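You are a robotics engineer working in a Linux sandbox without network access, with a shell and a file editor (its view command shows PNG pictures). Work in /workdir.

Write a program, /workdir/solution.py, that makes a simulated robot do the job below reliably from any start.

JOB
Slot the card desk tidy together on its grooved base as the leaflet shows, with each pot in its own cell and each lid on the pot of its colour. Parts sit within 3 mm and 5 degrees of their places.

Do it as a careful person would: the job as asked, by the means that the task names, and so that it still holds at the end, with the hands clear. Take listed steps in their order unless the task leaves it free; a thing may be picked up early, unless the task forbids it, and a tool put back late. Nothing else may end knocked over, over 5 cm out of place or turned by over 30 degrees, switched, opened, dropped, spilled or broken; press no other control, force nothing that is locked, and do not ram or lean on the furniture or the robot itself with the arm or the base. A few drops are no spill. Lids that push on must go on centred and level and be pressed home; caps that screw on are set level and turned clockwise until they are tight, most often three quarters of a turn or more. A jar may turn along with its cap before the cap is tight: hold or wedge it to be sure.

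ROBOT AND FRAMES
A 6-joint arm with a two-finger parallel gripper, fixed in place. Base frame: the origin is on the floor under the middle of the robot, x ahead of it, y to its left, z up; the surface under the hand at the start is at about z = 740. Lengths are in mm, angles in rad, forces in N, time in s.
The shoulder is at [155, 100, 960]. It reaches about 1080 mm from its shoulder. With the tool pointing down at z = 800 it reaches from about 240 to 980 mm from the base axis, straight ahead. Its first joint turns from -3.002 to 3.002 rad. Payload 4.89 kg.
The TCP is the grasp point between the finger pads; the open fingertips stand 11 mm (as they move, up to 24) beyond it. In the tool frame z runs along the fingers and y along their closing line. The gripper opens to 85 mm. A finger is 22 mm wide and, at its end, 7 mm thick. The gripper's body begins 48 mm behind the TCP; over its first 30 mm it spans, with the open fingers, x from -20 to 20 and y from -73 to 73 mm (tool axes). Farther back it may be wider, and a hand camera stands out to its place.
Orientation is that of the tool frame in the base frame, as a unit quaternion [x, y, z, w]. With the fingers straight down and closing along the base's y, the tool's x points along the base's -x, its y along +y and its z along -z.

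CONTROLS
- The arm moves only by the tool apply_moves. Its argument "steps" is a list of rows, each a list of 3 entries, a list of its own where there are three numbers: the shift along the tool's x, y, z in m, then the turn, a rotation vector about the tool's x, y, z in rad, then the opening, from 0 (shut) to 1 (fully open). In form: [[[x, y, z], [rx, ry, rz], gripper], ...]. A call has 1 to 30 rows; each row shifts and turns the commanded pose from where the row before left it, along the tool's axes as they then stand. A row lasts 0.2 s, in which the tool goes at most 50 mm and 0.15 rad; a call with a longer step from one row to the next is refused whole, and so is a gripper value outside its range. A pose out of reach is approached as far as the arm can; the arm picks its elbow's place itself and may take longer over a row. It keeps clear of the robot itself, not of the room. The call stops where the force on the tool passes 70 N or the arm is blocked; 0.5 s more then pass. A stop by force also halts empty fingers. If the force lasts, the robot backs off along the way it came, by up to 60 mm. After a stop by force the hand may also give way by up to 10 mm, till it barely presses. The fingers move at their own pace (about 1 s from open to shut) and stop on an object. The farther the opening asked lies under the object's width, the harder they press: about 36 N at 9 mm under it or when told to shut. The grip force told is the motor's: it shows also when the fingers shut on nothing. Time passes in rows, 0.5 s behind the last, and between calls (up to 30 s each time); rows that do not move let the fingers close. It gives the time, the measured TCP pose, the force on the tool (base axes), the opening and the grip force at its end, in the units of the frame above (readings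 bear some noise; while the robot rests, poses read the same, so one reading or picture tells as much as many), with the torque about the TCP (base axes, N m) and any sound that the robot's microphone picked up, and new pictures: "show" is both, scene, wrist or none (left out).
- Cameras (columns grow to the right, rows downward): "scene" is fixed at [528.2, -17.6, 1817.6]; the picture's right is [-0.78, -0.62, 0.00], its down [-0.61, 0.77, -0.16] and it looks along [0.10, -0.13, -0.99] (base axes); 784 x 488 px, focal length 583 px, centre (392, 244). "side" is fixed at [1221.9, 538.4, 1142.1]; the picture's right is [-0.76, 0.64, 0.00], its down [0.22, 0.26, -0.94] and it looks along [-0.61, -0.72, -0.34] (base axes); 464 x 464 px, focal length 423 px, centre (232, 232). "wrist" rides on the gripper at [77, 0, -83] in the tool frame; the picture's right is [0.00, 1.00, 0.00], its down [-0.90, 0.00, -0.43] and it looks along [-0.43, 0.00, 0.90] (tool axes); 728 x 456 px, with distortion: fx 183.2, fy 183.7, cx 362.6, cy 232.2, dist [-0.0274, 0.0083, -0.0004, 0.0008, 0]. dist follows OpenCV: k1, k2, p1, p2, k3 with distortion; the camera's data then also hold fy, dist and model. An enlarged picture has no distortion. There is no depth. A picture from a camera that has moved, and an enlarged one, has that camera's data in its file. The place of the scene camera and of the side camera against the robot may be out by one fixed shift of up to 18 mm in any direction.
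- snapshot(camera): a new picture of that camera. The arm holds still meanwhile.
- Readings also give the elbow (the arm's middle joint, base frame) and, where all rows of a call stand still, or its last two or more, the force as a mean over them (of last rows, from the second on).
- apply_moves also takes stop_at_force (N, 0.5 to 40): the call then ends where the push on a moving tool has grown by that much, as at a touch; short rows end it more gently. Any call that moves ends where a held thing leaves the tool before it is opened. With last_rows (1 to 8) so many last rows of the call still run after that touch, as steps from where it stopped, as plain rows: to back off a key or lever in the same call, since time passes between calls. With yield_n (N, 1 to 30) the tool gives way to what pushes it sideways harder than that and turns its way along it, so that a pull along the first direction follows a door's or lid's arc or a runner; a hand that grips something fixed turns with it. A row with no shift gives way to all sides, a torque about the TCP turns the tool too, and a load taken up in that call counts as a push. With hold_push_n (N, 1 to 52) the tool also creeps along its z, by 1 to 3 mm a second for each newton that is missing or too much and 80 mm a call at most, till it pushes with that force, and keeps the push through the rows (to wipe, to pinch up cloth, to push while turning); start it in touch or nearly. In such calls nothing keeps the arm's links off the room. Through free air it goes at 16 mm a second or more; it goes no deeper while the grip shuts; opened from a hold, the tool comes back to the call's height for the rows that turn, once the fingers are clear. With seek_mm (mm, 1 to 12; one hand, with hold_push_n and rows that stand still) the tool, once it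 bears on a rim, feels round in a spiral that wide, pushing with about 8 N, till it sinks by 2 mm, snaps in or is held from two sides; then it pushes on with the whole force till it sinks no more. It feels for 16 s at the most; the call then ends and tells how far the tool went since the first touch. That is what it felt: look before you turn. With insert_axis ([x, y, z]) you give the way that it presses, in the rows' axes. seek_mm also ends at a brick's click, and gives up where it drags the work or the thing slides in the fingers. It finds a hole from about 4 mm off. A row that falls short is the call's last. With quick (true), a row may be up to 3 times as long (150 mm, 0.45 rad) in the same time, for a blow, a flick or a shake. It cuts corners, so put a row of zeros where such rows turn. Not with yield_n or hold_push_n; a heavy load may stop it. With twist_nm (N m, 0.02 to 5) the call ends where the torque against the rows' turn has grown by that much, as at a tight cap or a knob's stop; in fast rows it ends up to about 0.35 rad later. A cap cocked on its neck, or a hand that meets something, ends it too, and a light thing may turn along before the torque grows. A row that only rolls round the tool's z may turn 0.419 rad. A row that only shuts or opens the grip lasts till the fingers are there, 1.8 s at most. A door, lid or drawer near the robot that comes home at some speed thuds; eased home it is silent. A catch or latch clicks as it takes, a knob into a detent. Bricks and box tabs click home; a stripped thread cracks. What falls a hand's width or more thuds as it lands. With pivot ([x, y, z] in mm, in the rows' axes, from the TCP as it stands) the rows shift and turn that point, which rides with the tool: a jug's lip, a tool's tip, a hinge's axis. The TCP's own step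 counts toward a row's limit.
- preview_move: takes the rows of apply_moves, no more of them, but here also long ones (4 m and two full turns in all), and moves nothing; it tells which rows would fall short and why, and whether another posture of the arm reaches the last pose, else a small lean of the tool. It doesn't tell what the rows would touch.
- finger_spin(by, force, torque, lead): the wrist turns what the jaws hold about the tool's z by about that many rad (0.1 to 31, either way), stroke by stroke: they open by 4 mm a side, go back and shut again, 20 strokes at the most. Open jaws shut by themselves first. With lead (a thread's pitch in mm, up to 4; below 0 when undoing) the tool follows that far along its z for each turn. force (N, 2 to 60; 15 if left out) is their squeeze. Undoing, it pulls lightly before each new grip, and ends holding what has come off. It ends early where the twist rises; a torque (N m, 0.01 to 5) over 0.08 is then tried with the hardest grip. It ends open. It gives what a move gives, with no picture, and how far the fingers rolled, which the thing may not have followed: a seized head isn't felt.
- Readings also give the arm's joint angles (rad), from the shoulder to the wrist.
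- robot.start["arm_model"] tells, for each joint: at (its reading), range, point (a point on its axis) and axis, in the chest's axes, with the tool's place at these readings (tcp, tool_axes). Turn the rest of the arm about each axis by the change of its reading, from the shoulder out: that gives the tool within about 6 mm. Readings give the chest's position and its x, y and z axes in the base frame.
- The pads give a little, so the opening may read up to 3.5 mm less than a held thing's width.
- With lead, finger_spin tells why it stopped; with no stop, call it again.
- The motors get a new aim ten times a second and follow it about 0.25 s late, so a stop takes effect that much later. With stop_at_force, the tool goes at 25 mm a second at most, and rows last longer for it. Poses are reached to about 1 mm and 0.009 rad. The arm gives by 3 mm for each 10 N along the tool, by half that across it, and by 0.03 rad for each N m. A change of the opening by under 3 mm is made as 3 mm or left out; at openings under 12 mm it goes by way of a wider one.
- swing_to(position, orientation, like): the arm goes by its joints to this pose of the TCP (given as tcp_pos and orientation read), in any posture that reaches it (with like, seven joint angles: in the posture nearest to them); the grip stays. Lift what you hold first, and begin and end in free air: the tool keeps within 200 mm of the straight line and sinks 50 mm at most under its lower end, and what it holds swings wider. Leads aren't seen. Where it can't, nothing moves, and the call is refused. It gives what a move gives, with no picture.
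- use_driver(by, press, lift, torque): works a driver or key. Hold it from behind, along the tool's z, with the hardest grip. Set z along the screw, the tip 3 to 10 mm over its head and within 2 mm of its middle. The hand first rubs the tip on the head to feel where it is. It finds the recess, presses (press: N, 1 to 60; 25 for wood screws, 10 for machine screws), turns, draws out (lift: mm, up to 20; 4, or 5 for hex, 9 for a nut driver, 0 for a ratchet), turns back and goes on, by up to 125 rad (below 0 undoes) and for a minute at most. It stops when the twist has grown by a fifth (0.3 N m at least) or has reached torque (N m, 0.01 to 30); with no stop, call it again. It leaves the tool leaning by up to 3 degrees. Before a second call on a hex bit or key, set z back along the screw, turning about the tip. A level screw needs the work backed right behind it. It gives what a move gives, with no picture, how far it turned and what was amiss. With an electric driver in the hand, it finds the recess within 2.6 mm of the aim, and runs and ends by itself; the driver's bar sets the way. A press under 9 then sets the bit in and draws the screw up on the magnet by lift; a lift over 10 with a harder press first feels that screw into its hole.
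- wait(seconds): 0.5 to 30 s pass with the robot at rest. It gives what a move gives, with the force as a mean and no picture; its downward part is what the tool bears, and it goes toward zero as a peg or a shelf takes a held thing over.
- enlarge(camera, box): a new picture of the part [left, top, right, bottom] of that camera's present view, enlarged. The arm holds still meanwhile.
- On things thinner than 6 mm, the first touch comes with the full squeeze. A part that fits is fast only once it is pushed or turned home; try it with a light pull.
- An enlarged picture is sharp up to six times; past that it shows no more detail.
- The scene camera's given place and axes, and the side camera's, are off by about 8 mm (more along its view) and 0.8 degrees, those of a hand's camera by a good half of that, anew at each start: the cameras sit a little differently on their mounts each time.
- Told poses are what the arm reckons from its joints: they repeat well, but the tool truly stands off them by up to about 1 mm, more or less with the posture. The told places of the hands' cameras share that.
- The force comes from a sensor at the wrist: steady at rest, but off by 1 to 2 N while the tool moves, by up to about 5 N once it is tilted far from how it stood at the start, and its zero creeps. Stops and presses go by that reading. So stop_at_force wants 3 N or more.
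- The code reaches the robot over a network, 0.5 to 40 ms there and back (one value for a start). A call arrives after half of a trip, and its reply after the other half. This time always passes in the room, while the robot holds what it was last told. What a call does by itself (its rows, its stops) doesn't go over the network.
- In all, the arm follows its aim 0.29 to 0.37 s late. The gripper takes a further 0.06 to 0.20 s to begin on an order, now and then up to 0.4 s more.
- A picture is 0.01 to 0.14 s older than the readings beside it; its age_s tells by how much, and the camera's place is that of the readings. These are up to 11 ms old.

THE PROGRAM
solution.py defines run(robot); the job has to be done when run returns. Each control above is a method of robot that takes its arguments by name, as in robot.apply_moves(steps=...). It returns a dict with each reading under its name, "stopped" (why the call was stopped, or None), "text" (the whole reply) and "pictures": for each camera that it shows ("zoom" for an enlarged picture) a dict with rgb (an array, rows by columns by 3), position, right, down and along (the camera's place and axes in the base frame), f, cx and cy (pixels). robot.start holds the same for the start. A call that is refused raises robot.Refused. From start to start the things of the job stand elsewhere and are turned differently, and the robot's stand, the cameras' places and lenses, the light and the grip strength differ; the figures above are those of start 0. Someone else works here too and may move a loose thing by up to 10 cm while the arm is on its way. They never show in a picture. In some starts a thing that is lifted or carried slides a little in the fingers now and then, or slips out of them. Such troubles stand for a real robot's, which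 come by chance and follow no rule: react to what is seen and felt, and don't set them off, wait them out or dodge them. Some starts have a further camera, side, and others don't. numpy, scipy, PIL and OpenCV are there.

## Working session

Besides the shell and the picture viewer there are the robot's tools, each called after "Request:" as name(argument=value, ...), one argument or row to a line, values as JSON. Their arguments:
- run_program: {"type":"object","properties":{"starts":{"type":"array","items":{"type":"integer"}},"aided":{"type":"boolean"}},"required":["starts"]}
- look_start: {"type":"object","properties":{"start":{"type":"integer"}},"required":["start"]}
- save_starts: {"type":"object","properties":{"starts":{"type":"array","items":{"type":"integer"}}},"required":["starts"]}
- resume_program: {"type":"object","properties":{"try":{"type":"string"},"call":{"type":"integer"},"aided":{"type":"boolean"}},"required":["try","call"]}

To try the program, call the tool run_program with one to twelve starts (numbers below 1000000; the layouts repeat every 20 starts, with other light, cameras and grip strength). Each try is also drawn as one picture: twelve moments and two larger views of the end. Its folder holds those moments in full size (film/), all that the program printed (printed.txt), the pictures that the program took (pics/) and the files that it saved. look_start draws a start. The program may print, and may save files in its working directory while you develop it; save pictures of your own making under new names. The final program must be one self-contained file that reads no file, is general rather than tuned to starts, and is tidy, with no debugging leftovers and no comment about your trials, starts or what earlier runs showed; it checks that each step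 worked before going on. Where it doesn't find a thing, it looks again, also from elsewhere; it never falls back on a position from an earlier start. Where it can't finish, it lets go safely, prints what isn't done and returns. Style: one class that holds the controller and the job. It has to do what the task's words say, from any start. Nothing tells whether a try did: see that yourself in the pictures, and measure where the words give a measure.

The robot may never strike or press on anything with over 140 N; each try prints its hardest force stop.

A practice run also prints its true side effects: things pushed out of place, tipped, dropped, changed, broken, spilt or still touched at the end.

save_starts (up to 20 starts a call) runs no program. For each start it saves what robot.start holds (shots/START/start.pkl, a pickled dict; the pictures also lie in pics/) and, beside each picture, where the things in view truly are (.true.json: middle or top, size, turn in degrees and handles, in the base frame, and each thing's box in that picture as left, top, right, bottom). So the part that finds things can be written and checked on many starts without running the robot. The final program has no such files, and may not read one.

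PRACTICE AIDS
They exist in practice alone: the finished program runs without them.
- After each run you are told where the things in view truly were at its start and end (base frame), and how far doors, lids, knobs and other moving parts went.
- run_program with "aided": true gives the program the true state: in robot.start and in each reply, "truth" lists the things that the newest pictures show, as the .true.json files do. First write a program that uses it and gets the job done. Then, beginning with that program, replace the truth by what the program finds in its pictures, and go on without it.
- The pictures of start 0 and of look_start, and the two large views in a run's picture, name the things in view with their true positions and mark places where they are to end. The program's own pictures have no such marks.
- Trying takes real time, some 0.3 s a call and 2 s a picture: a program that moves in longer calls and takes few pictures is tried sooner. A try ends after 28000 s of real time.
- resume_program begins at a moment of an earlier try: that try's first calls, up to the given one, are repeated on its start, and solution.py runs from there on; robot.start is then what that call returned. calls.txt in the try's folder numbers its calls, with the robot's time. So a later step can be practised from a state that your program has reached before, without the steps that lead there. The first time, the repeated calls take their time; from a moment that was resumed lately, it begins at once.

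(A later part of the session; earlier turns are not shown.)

```bash
cd /workdir; ls; wc -l dev/src/*.py dev/*.py; cat dev/src/a_geometry.py dev/src/b_shapes.py
```

```text
dev
pics
runs
shots
solution.py
start0
   155 dev/src/a_geometry.py
   168 dev/src/b_shapes.py
   318 dev/src/c_pictures.py
    97 dev/src/d_arm.py
   485 dev/src/e_job.py
    10 dev/build.py
    49 dev/coarse.py
    82 dev/debug.py
    11 dev/ed.py
    38 dev/lib0.py
    13 dev/mont.py
    43 dev/probe.py
    43 dev/show.py
    28 dev/t_blob.py
    40 dev/t_cal.py
    16 dev/t_coarse.py
    19 dev/t_coarse2.py
    33 dev/t_col.py
    18 dev/t_fit.py
    25 dev/t_leaf.py
    29 dev/t_plan.py
    12 dev/t_rack.py
    23 dev/t_scene.py
    15 dev/util.py
   280 dev/vision.py
  2050 total
"""Slots the card desk tidy together on its grooved base, in the order of its leaflet.

Lengths are in mm and angles in rad. A pose is a 4x4 matrix; a box is (pose of its middle, half sizes).
"""
from contextlib import suppress
from itertools import permutations, product
from types import SimpleNamespace as Record

import cv2
import numpy as np
from scipy.spatial.transform import Rotation

TABLE_Z, BOARD_Z, BASE_Z = 740.0, 749.0, 758.0
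CARD = 3.0
PITCH = 50.0
GROOVE_LENGTH, GROOVE_WIDTH, GROOVE_DEPTH = 178.0, 4.0, 10.0
RACK_PITCH, RAIL_HEIGHT = 34.0, 12.0
POT = 45.0
PLUG = 6.0
FULL_GAP = 85.0
UP = np.array([0.0, 0.0, 1.0])

# Hue from, hue to (degrees), least and most saturation.
COLOURS = {"red": (-20, 8.5, 0.42, 1), "orange": (9, 29, 0.52, 1), "yellow": (35, 60, 0.47, 1),
           "green": (85, 160, 0.25, 1), "teal": (163, 199, 0.33, 1), "blue": (216, 245, 0.33, 1),
           "grey": (0, 360, 0, 0.19)}
PAINTS = [colour for colour in COLOURS if colour != "grey"]
BASE_TINT = np.array([1.0, 0.787, 0.6])


# ---------------------------------------------------------------- geometry

def pose(position=(0, 0, 0), turn=(0, 0, 0)):
    """A pose from a position and a rotation vector or matrix."""
    T = np.eye(4)
    turn = np.asarray(turn, float)
    T[:3, :3] = turn if turn.ndim == 2 else cv2.Rodrigues(turn)[0]
    T[:3, 3] = position
    return T


def flat(x, y, z, yaw=0.0):
    return pose((x, y, z), (0, 0, yaw))


def downward(position=(0, 0, 0), yaw=0.0, pitch=0.0):
    """The tool pointing down, its x along yaw, then pitched about its closing line."""
    return flat(*position, yaw) @ pose(turn=(np.pi, 0, 0)) @ pose(turn=(0, pitch, 0))


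def inverse(T):
    return pose(-T[:3, :3].T @ T[:3, 3], T[:3, :3].T)


def apply(T, points):
    return np.asarray(points, float) @ T[:3, :3].T + T[:3, 3]


def twist(T):
    """Position and rotation vector of a pose, as six numbers."""
    return np.concatenate([T[:3, 3], Rotation.from_matrix(T[:3, :3]).as_rotvec()])


def nudged(T, step):
    return T @ pose(step[:3], step[3:])


def shifted(T, offset):
    return pose(offset) @ T


def raised(T, height):
    return shifted(T, UP * height)


def backed(T, distance):
    return T @ pose((0, 0, -distance))


def heading(T):
    return np.arctan2(T[..., 1, 0], T[..., 0, 0])


def wrap(angle):
    return (angle + np.pi) % (2 * np.pi) - np.pi


def length(v):
    return np.linalg.norm(v, axis=-1)


def unit(v):
    return v / np.maximum(length(v), 1e-9)[..., None]


def apart(A, B):
    """The distance and the angle between two poses."""
    change = twist(inverse(A) @ B)
    return length(change[:3]), length(change[3:])


def box(x, y, z):
    """A box from its three spans; a single number stands for a span to both sides."""
    spans = np.sort([(-span, span) if np.isscalar(span) else span for span in (x, y, z)]).astype(float)
    return pose(spans.mean(1)), (spans[:, 1] - spans[:, 0]) / 2


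def placed(T, boxes):
    return [(T @ middle, half) for middle, half in boxes]


def corners(boxes):
    signs = np.array(list(product((-1, 1), repeat=3)))
    return np.concatenate([apply(middle, signs * half) for middle, half in boxes])


def hidden(eyes, points, boxes, shrink=0.25):
    """Which points a box hides from the eye, or from their eyes."""
    out = np.zeros(len(points), bool)
    for middle, half in boxes:
        back = inverse(middle)
        start = apply(back, points)
        way = apply(back, eyes) - start
        way[np.abs(way) < 1e-9] = 1e-9
        low, high = (shrink - half - start) / way, (half - shrink - start) / way
        enter, leave = np.minimum(low, high).max(1), np.maximum(low, high).min(1)
        out |= (enter < leave) & (leave > 0) & (enter < 1)
    return out


def distances(points, boxes):
    """How far each point lies from each box."""
    middles, halves = (np.array(column) for column in zip(*boxes))
    local = np.einsum("mji,...mj->...mi", middles[:, :3, :3], points[..., None, :] - middles[:, :3, 3])
    return length(np.maximum(np.abs(local) - halves, 0))


def clearance(frames, boxes, others, enough=25.0):
    """For each of the frames, the least room between the boxes that ride with it and the others."""
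    room = np.full(len(frames), enough)
    if not (len(frames) and boxes and others):
        return room
    mine = (frames[:, None] @ np.array([middle for middle, _ in boxes])).reshape(-1, 4, 4)
    sizes = np.tile([half for _, half in boxes], (len(frames), 1))
    i, j = np.nonzero(distances(mine[:, :3, 3], others) - length(sizes)[:, None] < enough)
    theirs, halves = (np.array(column)[j] for column in zip(*others))
    edges = mine[i, :3, :3].transpose(0, 2, 1) @ theirs[:, :3, :3]
    offset = np.einsum("pji,pj->pi", theirs[:, :3, :3], mine[i, :3, 3] - theirs[:, :3, 3])
    crossed = np.cross(np.eye(3)[:, None], edges[:, None]).reshape(-1, 9, 3)
    axes = np.concatenate([np.broadcast_to(np.eye(3), edges.shape), edges, crossed], axis=1)
    gaps = (np.abs(axes @ offset[..., None]) - np.abs(axes) @ halves[..., None]
            - np.abs(axes @ edges.transpose(0, 2, 1)) @ sizes[i, :, None])[..., 0]
    gaps = np.where(length(axes) > 1e-3, gaps / np.maximum(length(axes), 1e-3), -np.inf)
    np.minimum.at(room, i // len(boxes), gaps.max(1))
    return room
from a_geometry import *


# ---------------------------------------------------------------- shapes of the things

def edge_model(edges, boxes, spacing):
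    """Points along edges given as (start, end, face normal, face normal, bright side), and solid boxes."""
    rows = []
    for start, end, first, second, bright in edges:
        start, end = np.array(start, float), np.array(end, float)
        margin = min(1 / length(end - start), 1 / 3)
        for t in np.linspace(margin, 1 - margin, max(2, int(length(end - start) / spacing))):
            rows.append([start + t * (end - start), unit(end - start), first, second, bright])
    points, along, first, second, bright = np.array(rows, float).transpose(1, 0, 2)
    return Record(points=points, along=along, first=first, second=second, bright=bright, boxes=boxes)


def joined(pieces):
    """One edge model from pieces given as (pose, edge model)."""
    ways = {name: np.concatenate([getattr(model, name) @ T[:3, :3].T for T, model in pieces])
            for name in ("along", "first", "second", "bright")}
    return Record(points=np.concatenate([apply(T, model.points) for T, model in pieces]),
                  boxes=[b for T, model in pieces for b in placed(T, model.boxes)], **ways)


def loop(points, face, lit=0):
    """The edges of a level polygon, anticlockwise; lit is 1 where its inside is the brighter side."""
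    points = np.array(points, float)
    outs = np.cross(unit(np.roll(points, -1, 0) - points), UP)
    return [(start, end, face, out, -lit * out) for start, end, out in zip(points, np.roll(points, -1, 0), outs)]


def ring(half_x, half_y, z, face=UP, lit=0, y=0.0):
    return loop([(-half_x, y - half_y, z), (half_x, y - half_y, z),
                 (half_x, y + half_y, z), (-half_x, y + half_y, z)], face, lit)


def base_edges():
    """The label, the grooves and the rim. The origin is the middle of the top; the label lies towards -y."""
    grooves = [ring(GROOVE_LENGTH / 2, GROOVE_WIDTH / 2, 0, lit=-1, y=y) for y in (-PITCH, 0, PITCH)]
    rim = ring(92, 72.5, 0)[::2] + ring(99.5, 65, 0)[1::2]
    return ring(30, 4, 0, lit=1, y=-65), sum(grooves, []), rim


def grip(tool, width, gap, cost, squeeze=None):
    """A way to hold a part: the tool in the part's frame, and the gaps to come with and to ask for."""
    return Record(pose=tool, width=width, gap=gap, cost=cost, squeeze=squeeze or 0.0)


def shape(kind, model, hull, sides, grips, entry, press, play, coloured=None):
    """What is known of a kind of part. Its origin is the middle of its underside.

    sides is the order of its symmetry, entry how deep it goes into its place, press the force that
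    takes it home, and play how far off it may be from where it is expected.
    """
    rng = np.random.default_rng(0)
    solids = coloured or model.boxes
    body = [apply(middle, rng.uniform(-1, 1, (int(np.prod(half) / 25) + 1, 3)) * np.maximum(half - 1.2, 0))
            for middle, half in solids]
    bounds = box(*np.column_stack([corners(model.boxes).min(0), corners(model.boxes).max(0)]))
    turns = [flat(0, 0, 0, 2 * np.pi * k / sides) for k in range(sides)]
    return Record(kind=kind, model=model, hull=corners(hull), body=np.concatenate(body), bounds=bounds,
                  half=bounds[1], turns=turns, entry=entry, press=press, play=play,
                  grips=[Record(**{**vars(g), "pose": turn @ g.pose}) for turn in turns for g in grips])


def wall_model(half, height, slots, slots_up):
    """A slotted wall that runs along x; the mouths of its slots are chamfered."""
    gap, depth, wide, high = 1.9, 21.0, 2.3, 4.5
    ends = [-half] + [slot + side * gap for slot in slots for side in (-1, 1)] + [half]
    spine, root, waist, mouth = np.abs(height * slots_up - np.array([height, depth, high, 0]))
    outline, boxes = [(-half, spine)], [box(half, CARD / 2, (spine, root))]
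    for left, right in zip(ends[::2], ends[1::2]):
        outline += [(left, root)] * (left != -half)
        outline += [(left, waist), (left + wide, mouth), (right - wide, mouth), (right, waist)]
        outline += [(right, root)] * (right != half)
        boxes.append(box((left, right), CARD / 2, (spine, waist)))
        boxes.append(box((left + wide, right - wide), CARD / 2, (root, mouth)))
    points = np.insert(np.array(outline + [(half, spine)]), 1, 0.0, axis=1)
    across = np.array([0.0, 1.0, 0.0])
    normals = np.cross(unit(np.roll(points, -1, 0) - points), across) * (1 if slots_up else -1)
    edges = []
    for i, (point, following) in enumerate(zip(points, np.roll(points, -1, 0))):
        edges.append((point - across * CARD / 2, point + across * CARD / 2, normals[i - 1], normals[i], 0 * UP))
        for face in (across, -across):
            edges.append((point + face * CARD / 2, following + face * CARD / 2, face, normals[i], 0 * UP))
    return edge_model(edges, boxes, 3.0)


def wall_shape(kind, half, height, slots, slots_up, holds, entry):
    """A wall is pinched from above between two slots, best with the camera towards its nearer end."""
    grips = []
    for (x, dear), yaw, lean, shallow in product(holds, (0, np.pi), range(-4, 5), (0, 9)):
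        pitch = np.radians(10 * lean)
        pads = RAIL_HEIGHT + 19 + 5 * abs(np.sin(pitch)) + shallow
        cost = dear + (yaw > 0 and x > 0) * 2.5 + abs(lean) * 0.6 + shallow / 9
        grips.append(grip(backed(downward((x, 0, pads), yaw, pitch), 10), CARD, 15.0, cost))
    return shape(kind, wall_model(half, height, slots, slots_up), [box(half, CARD / 2, (0, height))], 2, grips,
                 entry, 12.0, (2, 1, 1, 0.04, 0.01, 0.01))


def pot_shape(height):
    """An open square pot, pinched by one of its sides."""
    outer, inner = POT / 2, POT / 2 - CARD
    edges = ring(outer, outer, height) + ring(inner, inner, height, lit=-1) + ring(outer, outer, 0, -UP)
    boxes = [box(outer, outer, (0, CARD))]
    for side in (-1, 1):
        boxes.append(box((side * inner, side * outer), outer, (0, height)))
        boxes.append(box(outer, (side * inner, side * outer), (0, height)))
        edges += [((side * outer, other * outer, 0), (side * outer, other * outer, height),
                   (side, 0, 0), (0, other, 0), 0 * UP) for other in (-1, 1)]
    depth = min(height - 45.5, 24.0)
    grips = [grip(backed(downward((0, outer - CARD / 2, height - depth), yaw), 24), CARD, 14.0, 0.0)
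             for yaw in (0, np.pi)]
    return shape("pot", edge_model(edges, boxes, 2.5), [box(outer, outer, (0, height))], 4, grips,
                 42.0, 6.0, (2, 2, 1.5, 0.03, 0.03, 0.04))


def lid_shape():
    """A plate with a plug under it, held by its round knob."""
    outer, plug, top, knob, height = POT / 2, 18.75, PLUG + 2.5, 7.25, 26.0
    angles = np.linspace(0, 2 * np.pi, 12, endpoint=False)
    edges = ring(outer, outer, top) + ring(outer, outer, PLUG, -UP) + ring(plug, plug, 0.3, -UP)
    edges += loop(np.column_stack([knob * np.cos(angles), knob * np.sin(angles), 0 * angles + height - 0.8]), UP)
    card = [box(outer, outer, (PLUG, top)), box(plug, plug, (0, PLUG))]
    model = edge_model(edges, card + [box(knob - 1, knob - 1, (top, height - 1))], 2.5)
    grips = [grip(backed(downward((0, 0, top + 3), yaw), 24), 2 * knob, 28.0, cost)
             for yaw, cost in ((0, 0.0), (np.pi / 4, 1.0))]
    return shape("lid", model, card, 4, grips, PLUG, 8.0, (2, 2, 2, 0.05, 0.05, 0.04), coloured=card[:1])


BASE = edge_model(sum(base_edges(), []), [box(100, 73, (TABLE_Z - BASE_Z, 0))], 3.0)
BASE_PATTERN = edge_model(base_edges()[0] * 3 + base_edges()[1], [], 20.0)

# The rack's origin is the middle of its board's top. The short walls stand in the four lanes towards -y.
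LANES = [(lane - 3) * RACK_PITCH for lane in range(7)]
RACK_BOXES = [box(99, 119.5, (TABLE_Z - BOARD_Z, 0))]
RACK_BOXES += [box(58, (y + side * 2, y + side * 7), (0, RAIL_HEIGHT)) for y in LANES for side in (-1, 1)]
RACK_PATTERN = edge_model(ring(99, 119, 0, lit=1) + [e for y in LANES[:4] for e in ring(63, 2, 42, lit=1, y=y)],
                          [], 20.0)

# The leaflet's origin is the middle of its lower edge; it leans back towards +y.
SHEET = pose(turn=(np.radians(60), 0, 0))
LEAFLET_BOXES = placed(SHEET, [box(210, (0, 297), 2)]) + [box(210, (60, 200), (0, 100))]

LONG_WALL = wall_shape("long wall", 88.0, 52.0, (-75, -25, 25, 75), True, ((50, 0), (0, 3)), GROOVE_DEPTH)
SHORT_WALL = wall_shape("short wall", 63.0, 42.0, (-50, 0, 50), False, ((25, 0),), 42.0)
LOW_POT, LID = pot_shape(58.0), lid_shape()
RACKED = [SHORT_WALL] * 4 + [LONG_WALL] * 3


def centre(part):
    return apply(part.pose, part.form.bounds[0][:3, 3])


def leaflet_steps():
    """The places to fill, in the leaflet's order: (name, shape, colour, pose on the base)."""
    back, front = PITCH / 2, -PITCH / 2
    steps = [(f"{name} long wall", LONG_WALL, "grey", flat(0, y, -GROOVE_DEPTH))
             for name, y in (("back", PITCH), ("middle", 0), ("front", -PITCH))]
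    steps += [(f"short wall {k + 1}", SHORT_WALL, "grey", flat((k - 1.5) * PITCH, 0, 0, np.pi / 2)) for k in range(4)]
    pots = {"blue": (LOW_POT, PITCH, back), "orange": (pot_shape(78.0), 0, back),
            "teal": (pot_shape(92.0), -PITCH, back), "green": (LOW_POT, PITCH, front),
            "yellow": (LOW_POT, 0, front), "red": (LOW_POT, -PITCH, front)}
    steps += [(f"{colour} pot", form, colour, flat(x, y, 0)) for colour, (form, x, y) in pots.items()]
    steps += [(f"{colour} lid", LID, colour, flat(*pots[colour][1:], 2 * LOW_POT.half[2] - PLUG))
              for colour in ("green", "yellow", "red", "blue")]
    return steps
```

```bash
cd /workdir; cat dev/src/c_pictures.py
```

```text
from b_shapes import *


# ---------------------------------------------------------------- pictures

def make_view(picture, mount=np.eye(4), gains=1.0, screens=()):
    """A picture without distortion. mount corrects its camera's pose; screens are boxes in front of it."""
    axes = np.column_stack([picture["right"], picture["down"], picture["along"]])
    told = pose(picture["position"], Rotation.from_matrix(axes).as_matrix())
    image = cv2.GaussianBlur(picture["rgb"].astype(np.float32), (0, 0), 0.8)
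    return Record(image=image, told=told, pose=told @ mount, gains=gains, f=picture["f"],
                  centre=np.array([picture["cx"], picture["cy"]]) - 0.5, screens=list(screens))


def project(view, points):
    local = apply(inverse(view.pose), points)
    return view.f * local[..., :2] / np.maximum(local[..., 2:], 1.0) + view.centre


def cast(view, pixels, z):
    """Where the rays through pixels come down to the height z."""
    rays = np.insert((pixels - view.centre) / view.f, 2, 1.0, axis=-1) @ view.pose[:3, :3].T
    return view.pose[:3, 3] + rays * ((z - view.pose[2, 3]) / np.minimum(rays[..., 2], -0.05))[..., None]


def shown(view, points, others=()):
    """Indices of the points that lie in the picture with nothing in front of them."""
    pixels = project(view, points)
    chosen = np.flatnonzero(((pixels > 3) & (pixels < np.array(view.image.shape[1::-1]) - 4)).all(-1))
    return chosen[~hidden(view.pose[:3, 3], points[chosen], view.screens + list(others))]


def sample(image, pixels):
    grid = pixels.reshape(len(pixels), -1, 2).astype(np.float32)
    values = cv2.remap(image, grid, None, cv2.INTER_LINEAR, borderMode=cv2.BORDER_REPLICATE)
    return values.reshape(pixels.shape[:-1] + image.shape[2:])


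def white_balance(view, base):
    """Channel gains that give the base's wood its own colour."""
    spots = apply(base, list(product(range(-80, 81, 4), (-35, -15, 15, 35), [0])))
    gains = BASE_TINT / np.median(sample(view.image, project(view, spots[shown(view, spots)])), axis=0)
    return gains / gains.mean()


def hsv(view):
    return cv2.split(cv2.cvtColor(np.float32(view.image * view.gains), cv2.COLOR_RGB2HSV))


def colour_mask(view, colour):
    low, high, least, most = COLOURS[colour]
    hue, saturation, value = hsv(view)
    return np.uint8(((hue - low) % 360 <= high - low) & (saturation >= least) & (saturation <= most) & (value > 12))


def coverage(view, form, colour, T, others=()):
    """The share of a part's visible body that has its colour in the picture; None if it is hidden."""
    body = apply(T, form.body)
    knob = placed(T, form.model.boxes[-1:]) if form is LID else []
    body = body[shown(view, body, list(others) + knob)]
    return sample(colour_mask(view, colour), project(view, body)).mean() if len(body) >= 8 else None


# ---------------------------------------------------------------- coarse searches

COMPASS = np.array([np.cos(np.arange(24) * np.pi / 12), np.sin(np.arange(24) * np.pi / 12)])


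def top_view(view, image, frame, half, step):
    """The image as seen from straight above the plane z = 0 of frame, about its origin."""
    T = inverse(view.pose) @ frame
    lens = np.array([[view.f, 0, view.centre[0]], [0, view.f, view.centre[1]], [0, 0, 1]])
    cells = np.array([[step, 0, -half * step], [0, step, -half * step], [0, 0, 1]])
    return cv2.warpPerspective(image, lens @ T[:3, [0, 1, 3]] @ cells, (2 * half + 1,) * 2,
                               flags=cv2.INTER_LINEAR | cv2.WARP_INVERSE_MAP, borderValue=np.nan)


def scan(view, pattern, middle, radius, yaws, step=2.0):
    """The level pose within radius of middle at which most of the pattern's edges show, and their share."""
    blur = max(0.1, 0.5 * step * view.f / length(view.pose[:3, 3] - middle))
    shade = cv2.GaussianBlur(np.log(view.image.mean(2) + 12), (0, 0), blur)
    cells, ways = np.round(pattern.points[:, :2] / step).astype(int), np.abs(pattern.bright).argmax(1)
    rim, size = np.abs(cells).max() + 2, int(radius / step)
    best = Record(support=-1.0)
    for yaw in yaws:
        total = np.zeros((2 * size + 1,) * 2, np.int16)
        for z in np.unique(pattern.points[:, 2]):
            plan = top_view(view, shade, flat(*middle[:2], middle[2] + z, yaw), size + rim, step)
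            for way, smear in enumerate(((1, 5), (5, 1))):
                slope = np.nan_to_num(cv2.Sobel(plan, -1, 1 - way, way, ksize=1))
                slope = np.clip(cv2.blur(slope, smear) * 160, -32, 32).astype(np.int16)
                for i in np.flatnonzero((pattern.points[:, 2] == z) & (ways == way)):
                    u, v = cells[i] + rim
                    window = slope[v:v + 2 * size + 1, u:u + 2 * size + 1]
                    (np.add if pattern.bright[i, way] > 0 else np.subtract)(total, window, out=total)
        _, score, _, (u, v) = cv2.minMaxLoc(total)
        if score / 32 / len(cells) > best.support:
            best = Record(pose=flat(*middle, yaw) @ flat((u - size) * step, (v - size) * step, 0),
                          support=score / 32 / len(cells))
    return best


def find_rack(view, near):
    """The rack, found by its board and its white walls and turned so that all its walls are grey."""
    found = scan(view, RACK_PATTERN, np.array([*near[:2], BOARD_Z]), 450, np.radians(np.arange(0, 360, 2)))
    walls = np.concatenate([form.body + (0, y, 0) for form, y in zip(RACKED, LANES)])
    options = [found.pose @ flat(0, k * RACK_PITCH, 0, yaw) for k in range(-3, 4) for yaw in (0, np.pi)]
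    saturation = hsv(view)[1]
    found.pose = min(options, key=lambda T: sample(saturation, project(view, apply(T, walls))).mean())
    return found


def find_leaflet(view, near):
    """The pose at which the leaning sheet covers print, has a white margin and ends against the table."""
    hue, saturation, value = hsv(view)
    white = (saturation < 0.16) & (value > 0.6 * np.percentile(value[saturation < 0.16], 95))
    wood = (saturation > 0.2) & (np.abs(hue - 28) < 18)
    paper = np.pad(cv2.GaussianBlur(np.float32(white) - wood, (0, 0), 1.2), 1)
    dense = cv2.blur(np.float32(white), (21, 21))
    ink = np.pad(np.clip(np.minimum(dense, 1 - dense) * 6, 0, 1), 1)
    across, up = np.linspace(-1, 1, 9), np.linspace(0, 1, 6)
    rim = np.array([*product(across, (0, 1)), *product((-1, 1), up[1:-1])])
    panels = [(x, y, 0) for x in (-150, -50, 50, 150) for y in (70, 190)]

    def read(image, places, points):
        x, y, z = apply(SHEET, points).T
        cos, sin = np.cos(places[:, 2:]), np.sin(places[:, 2:])
        world = [places[:, :1] + cos * x - sin * y, places[:, 1:2] + sin * x + cos * y, TABLE_Z + z + 0 * cos]
        return sample(image, project(view, np.stack(world, axis=-1)) + 1)

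    def merits(places, inset):
        inner, outer = (read(paper, places, np.insert(rim * (210 - d, 297 - 2 * d) + (0, d), 2, 0, axis=1))
                        for d in (inset, -inset))
        return (np.minimum(inner - outer, 2 * inner).mean(1) + read(ink, places, panels).mean(1)) / 3

    place, score = np.array([*near[:2], 0.0]), 0.0
    for steps, stride, inset in (((18, 18, 20), (25, 25, 0.155), 18), ((7, 7, 5), (6, 6, 0.035), 8),
                                 ((5, 5, 4), (2.5, 2.5, 0.012), 5)):
        places = place + np.array(list(product(*(range(-n, n + 1) for n in steps)))) * stride
        merit = np.concatenate([merits(chunk, inset) for chunk in np.array_split(places, 4)])
        place, score = places[merit.argmax()], merit.max()
    return Record(pose=flat(*place[:2], TABLE_Z, place[2]), support=score)


def blobs(view, mask, least, most):
    """The outlines of the mask's patches that are between least and most mm2 large on the table."""
    mask = cv2.morphologyEx(mask, cv2.MORPH_OPEN, np.ones((3, 3), np.uint8))
    outlines = [c[:, 0].astype(float) for c in cv2.findContours(mask, cv2.RETR_EXTERNAL, cv2.CHAIN_APPROX_NONE)[0]]
    depths = [apply(inverse(view.pose), cast(view, c.mean(0), BASE_Z + 10))[2] for c in outlines]
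    return [c for c, depth in zip(outlines, depths)
            if least < cv2.contourArea(np.float32(c)) * (depth / view.f) ** 2 < most]


def attitudes(form):
    """Rotations in which a pot or a lid may rest, and how unusual each is."""
    leans = [(0, 1, 0.0), (15, 8, 0.15), (90, 4, 0.3), (180, 1, 0.4)]
    leans += [(27, 8, 0.2), (130, 4, 0.4)] if form is LID else [(75, 4, 0.5), (105, 4, 0.5)]
    found = [(flat(0, 0, 0, np.radians(yaw + 360 * k / ways)) @ pose(turn=(np.radians(lean), 0, 0))
              @ flat(0, 0, 0, -2 * np.pi * k / ways), unusual)
             for lean, ways, unusual in leans for k in range(ways) for yaw in range(0, 90, 9)]
    return np.array([T for T, _ in found]), np.array([unusual for _, unusual in found])


def match_outline(view, form, outline, levels=(744.0,)):
    """Poses of a pot or lid whose silhouette is like the outline, the best first, and their misfits in mm."""
    wanted = (outline @ COMPASS).max(0) + 0.5
    turns, unusual = attitudes(form)
    poses, unusual = np.tile(turns, (len(levels), 1, 1)), np.tile(unusual, len(levels))
    floor = np.repeat(levels, len(turns))
    spokes = (form.hull - form.hull.mean(0)) @ poses[:, :3, :3].transpose(0, 2, 1)
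    height = floor - (corners(form.model.boxes) - form.hull.mean(0)).dot(poses[:, 2, :3].T).min(0)
    pixels = np.tile(outline.mean(0), (len(poses), 1))
    for _ in range(4):
        middles = cast(view, pixels, height)
        scale = apply(inverse(view.pose), middles)[:, 2:] / view.f
        misfit = np.clip((wanted - (project(view, middles[:, None] + spokes) @ COMPASS).max(1)) * scale, -6, 6)
        pixels += 2 * (misfit / scale) @ COMPASS.T / COMPASS.shape[1]
    poses[:, :3, 3] = middles - poses[:, :3, :3] @ form.hull.mean(0)
    cost = np.abs(misfit).mean(1) + unusual + (floor - min(levels)) / 100
    return poses[np.argsort(cost)], np.sort(cost)


# ---------------------------------------------------------------- fitting edge models

def visible_edges(view, model, T, others=(), most=700):
    """Indices of the model's edge points that the view shows."""
    sight = unit(apply(inverse(T), view.pose[:3, 3]) - model.points)
    facing = np.maximum((sight * model.first).sum(1), (sight * model.second).sum(1)) > 0.01
    chosen = np.flatnonzero(facing & (np.abs((sight * model.along).sum(1)) < 0.97))
    chosen = chosen[shown(view, apply(T, model.points[chosen]), placed(T, model.boxes) + list(others))]
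    return chosen[::len(chosen) // most + 1]


def edge_profiles(view, model, T, chosen, reach):
    """Edge points in the picture, their normals, and how sharply the colour changes within reach along them."""
    points = model.points[chosen]
    pixels = project(view, apply(T, points))
    along = unit(project(view, apply(T, points + model.along[chosen])) - pixels)
    normal = along[:, ::-1] * (1, -1)
    bright = ((project(view, apply(T, points + model.bright[chosen])) - pixels) * normal).sum(1).round(6)
    grid = (pixels[:, None, None] + np.arange(-reach - 1, reach + 2)[:, None, None] * normal[:, None, None]
            + np.array([-2, 0, 2])[:, None] * along[:, None, None])
    colours = sample(view.image, grid).mean(2)
    change = (colours[:, 2:] - colours[:, :-2]) / 2
    strength = length(change) / np.sqrt(colours[:, 1:-1].mean(-1) + 25) * (change.sum(-1) * bright[:, None] >= 0)
    return Record(view=view, points=points, pixels=pixels, normal=normal, strength=strength)


def match_edges(view, model, T, chosen, reach):
    """For each edge point the best edge in the picture within reach pixels."""
    seen = edge_profiles(view, model, T, chosen, reach + 1)
    before, here, after = seen.strength[:, :-2], seen.strength[:, 1:-1], seen.strength[:, 2:]
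    steps = np.arange(-reach, reach + 1)
    merit = np.sqrt(np.minimum(here, 2.0)) * np.exp(-(steps / reach) ** 2)
    merit *= (here >= before) & (here > after) & (here > 0.25)
    rows, best = np.arange(len(chosen)), merit.argmax(1)
    before, here, after = before[rows, best], here[rows, best], after[rows, best]
    offset = steps[best] + 0.5 * (after - before) / np.maximum(2 * here - before - after, 1e-6)
    found = merit[rows, best] > 0
    return Record(view=view, found=found, points=seen.points[found], normal=seen.normal[found],
                  pixels=(seen.pixels + offset[:, None] * seen.normal)[found])


def misses(matches, T):
    """Distances in pixels between matched edges and the model's at pose T."""
    return np.concatenate([((project(m.view, apply(T, m.points)) - m.pixels) * m.normal).sum(1) for m in matches])


def slopes(residuals, x):
    r = residuals(x)
    return r, np.column_stack([(residuals(x + 1e-3 * e) - r) / 1e-3 for e in np.eye(len(x))])


def solve(residuals, x, scales):
    """Robust least squares from x on, for parameters that are expected to be zero within one."""
    for scale in scales:
        r, J = slopes(residuals, x)
        weight = 0.5 / (1 + (r / scale) ** 2) ** 2
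        x = x - np.linalg.solve(J.T @ (J * weight[:, None]) + np.eye(len(x)), J.T @ (r * weight) + x)
    return x


def importance(J):
    """Weights for edge points, so that the few that fix a direction count as much as the many that fix another."""
    leverage = ((J @ np.linalg.inv(J.T @ J + 20 * np.eye(J.shape[1]))) * J).sum(1)
    weight = np.clip(leverage / max(leverage.mean(), 1e-9), 0.6, 8)
    return np.float32(weight / weight.sum())


def climb(seen, J, x):
    """Searches widely round x (in units of its spread) for where the edge points gather most contrast."""
    rng, weight = np.random.default_rng(0), importance(J)
    strength = np.concatenate([s.strength for s in seen])
    reach = strength.shape[1] // 2
    peak = (strength >= np.roll(strength, 1, 1)) & (strength > np.roll(strength, -1, 1))
    reward = np.float32(np.sqrt(np.clip(strength - 0.15, 0, 1.5)) * peak)
    reward[:, [0, -1]] = 0
    power, ways = np.linalg.eigh(J.T @ (J * weight[:, None]))
    pace = np.sqrt(np.maximum(power, 1e-9))
    strides = (np.linspace(-3, 3, 100)[:, None, None] * ways.T).reshape(-1, 6)
    best, width = np.zeros((1, 6)), np.clip(pace.max(), 2.0, 24.0)
    while width > 0.6:
        spread = np.minimum(width / pace, 1.0 if len(best) == 1 else 0.5)
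        tries = np.concatenate([best, best[0] + strides, best[rng.integers(len(best), size=1200)]
                                + (rng.normal(size=(1200, 6)) * spread) @ ways.T])
        blur = max(width / 2.5, 0.9)
        soft = cv2.GaussianBlur(reward, (2 * int(3 * blur) + 1, 1), blur) * blur * 2.5
        cells = np.clip(np.float32(tries) @ np.float32(J.T) + reach + 0.5, 0, 2 * reach).astype(np.int32)
        merit = soft[np.arange(len(J)), cells] @ weight - 0.004 * ((tries + x) ** 2).sum(1)
        best, width = tries[np.argsort(-merit)[:20]], width / 1.7
    return x + best[0]


def fit(views, model, guess, sigma, others=(), climbs=1):
    """The pose, within about sigma of guess, at which the model's edges lie on the pictures'.

    support is the share of its visible edges that the pictures bear out, and asked their number.
    """
    def at(z):
        return nudged(guess, z * np.asarray(sigma))

    x = np.zeros(6)
    for stage in range(climbs + 1):
        sights = [(view, visible_edges(view, model, at(x), others)) for view in views]
        sights = [(view, chosen) for view, chosen in sights if len(chosen)]
        if sum(len(chosen) for _, chosen in sights) < 8:
            return Record(pose=guess, support=0.0, asked=0, matches=[])
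        seen = [edge_profiles(view, model, at(x), chosen, 64 if stage < climbs else 1) for view, chosen in sights]
        J = slopes(lambda z: misses(seen, at(z)), x)[1]
        if stage < climbs:
            x = climb(seen, J, x)
    for reach in (3, 2):
        matches = [match_edges(view, model, at(x), chosen, reach) for view, chosen in sights]
        x = solve(lambda z: misses(matches, at(z)), x, (reach, reach / 2))
    weight = importance(J)[np.concatenate([m.found for m in matches])]
    return Record(pose=at(x), support=weight @ (np.abs(misses(matches, at(x))) < 1.3), asked=len(J), matches=matches)


def outline_misfit(view, form, T, outline):
    """How far, in mm, a part's silhouette lies from the outline on average."""
    hull = apply(T, form.hull)
    misfit = (outline @ COMPASS).max(0) + 0.5 - (project(view, hull) @ COMPASS).max(0)
    return np.abs(misfit).mean() * abs(apply(inverse(view.pose), hull.mean(0))[2]) / view.f


def recognise(view, form, colour, outline, others):
    """The pose of a pot or lid that best explains a coloured patch, and how well it does."""
    poses, costs = match_outline(view, form, outline)
    best, tried = Record(pose=poses[0], merit=0.0), []
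    for guess in poses[costs < min(costs[0] + 1.0, 4.5)]:
        if len(tried) < 4 and all(guess[:3, 2] @ other[:3, 2] < 0.98 for other in tried):
            tried.append(guess)
            found = fit([view], form.model, guess, (3, 3, 4, 0.08, 0.08, 0.08), others, 2)
            found.merit = found.support * (coverage(view, form, colour, found.pose, others) or 0.0)
            found.merit -= min(outline_misfit(view, form, found.pose, outline), 4) / 20
            found.merit += (found.support - 0.6) * found.asked / 300
            best = max(best, found, key=lambda option: option.merit)
    return best
```

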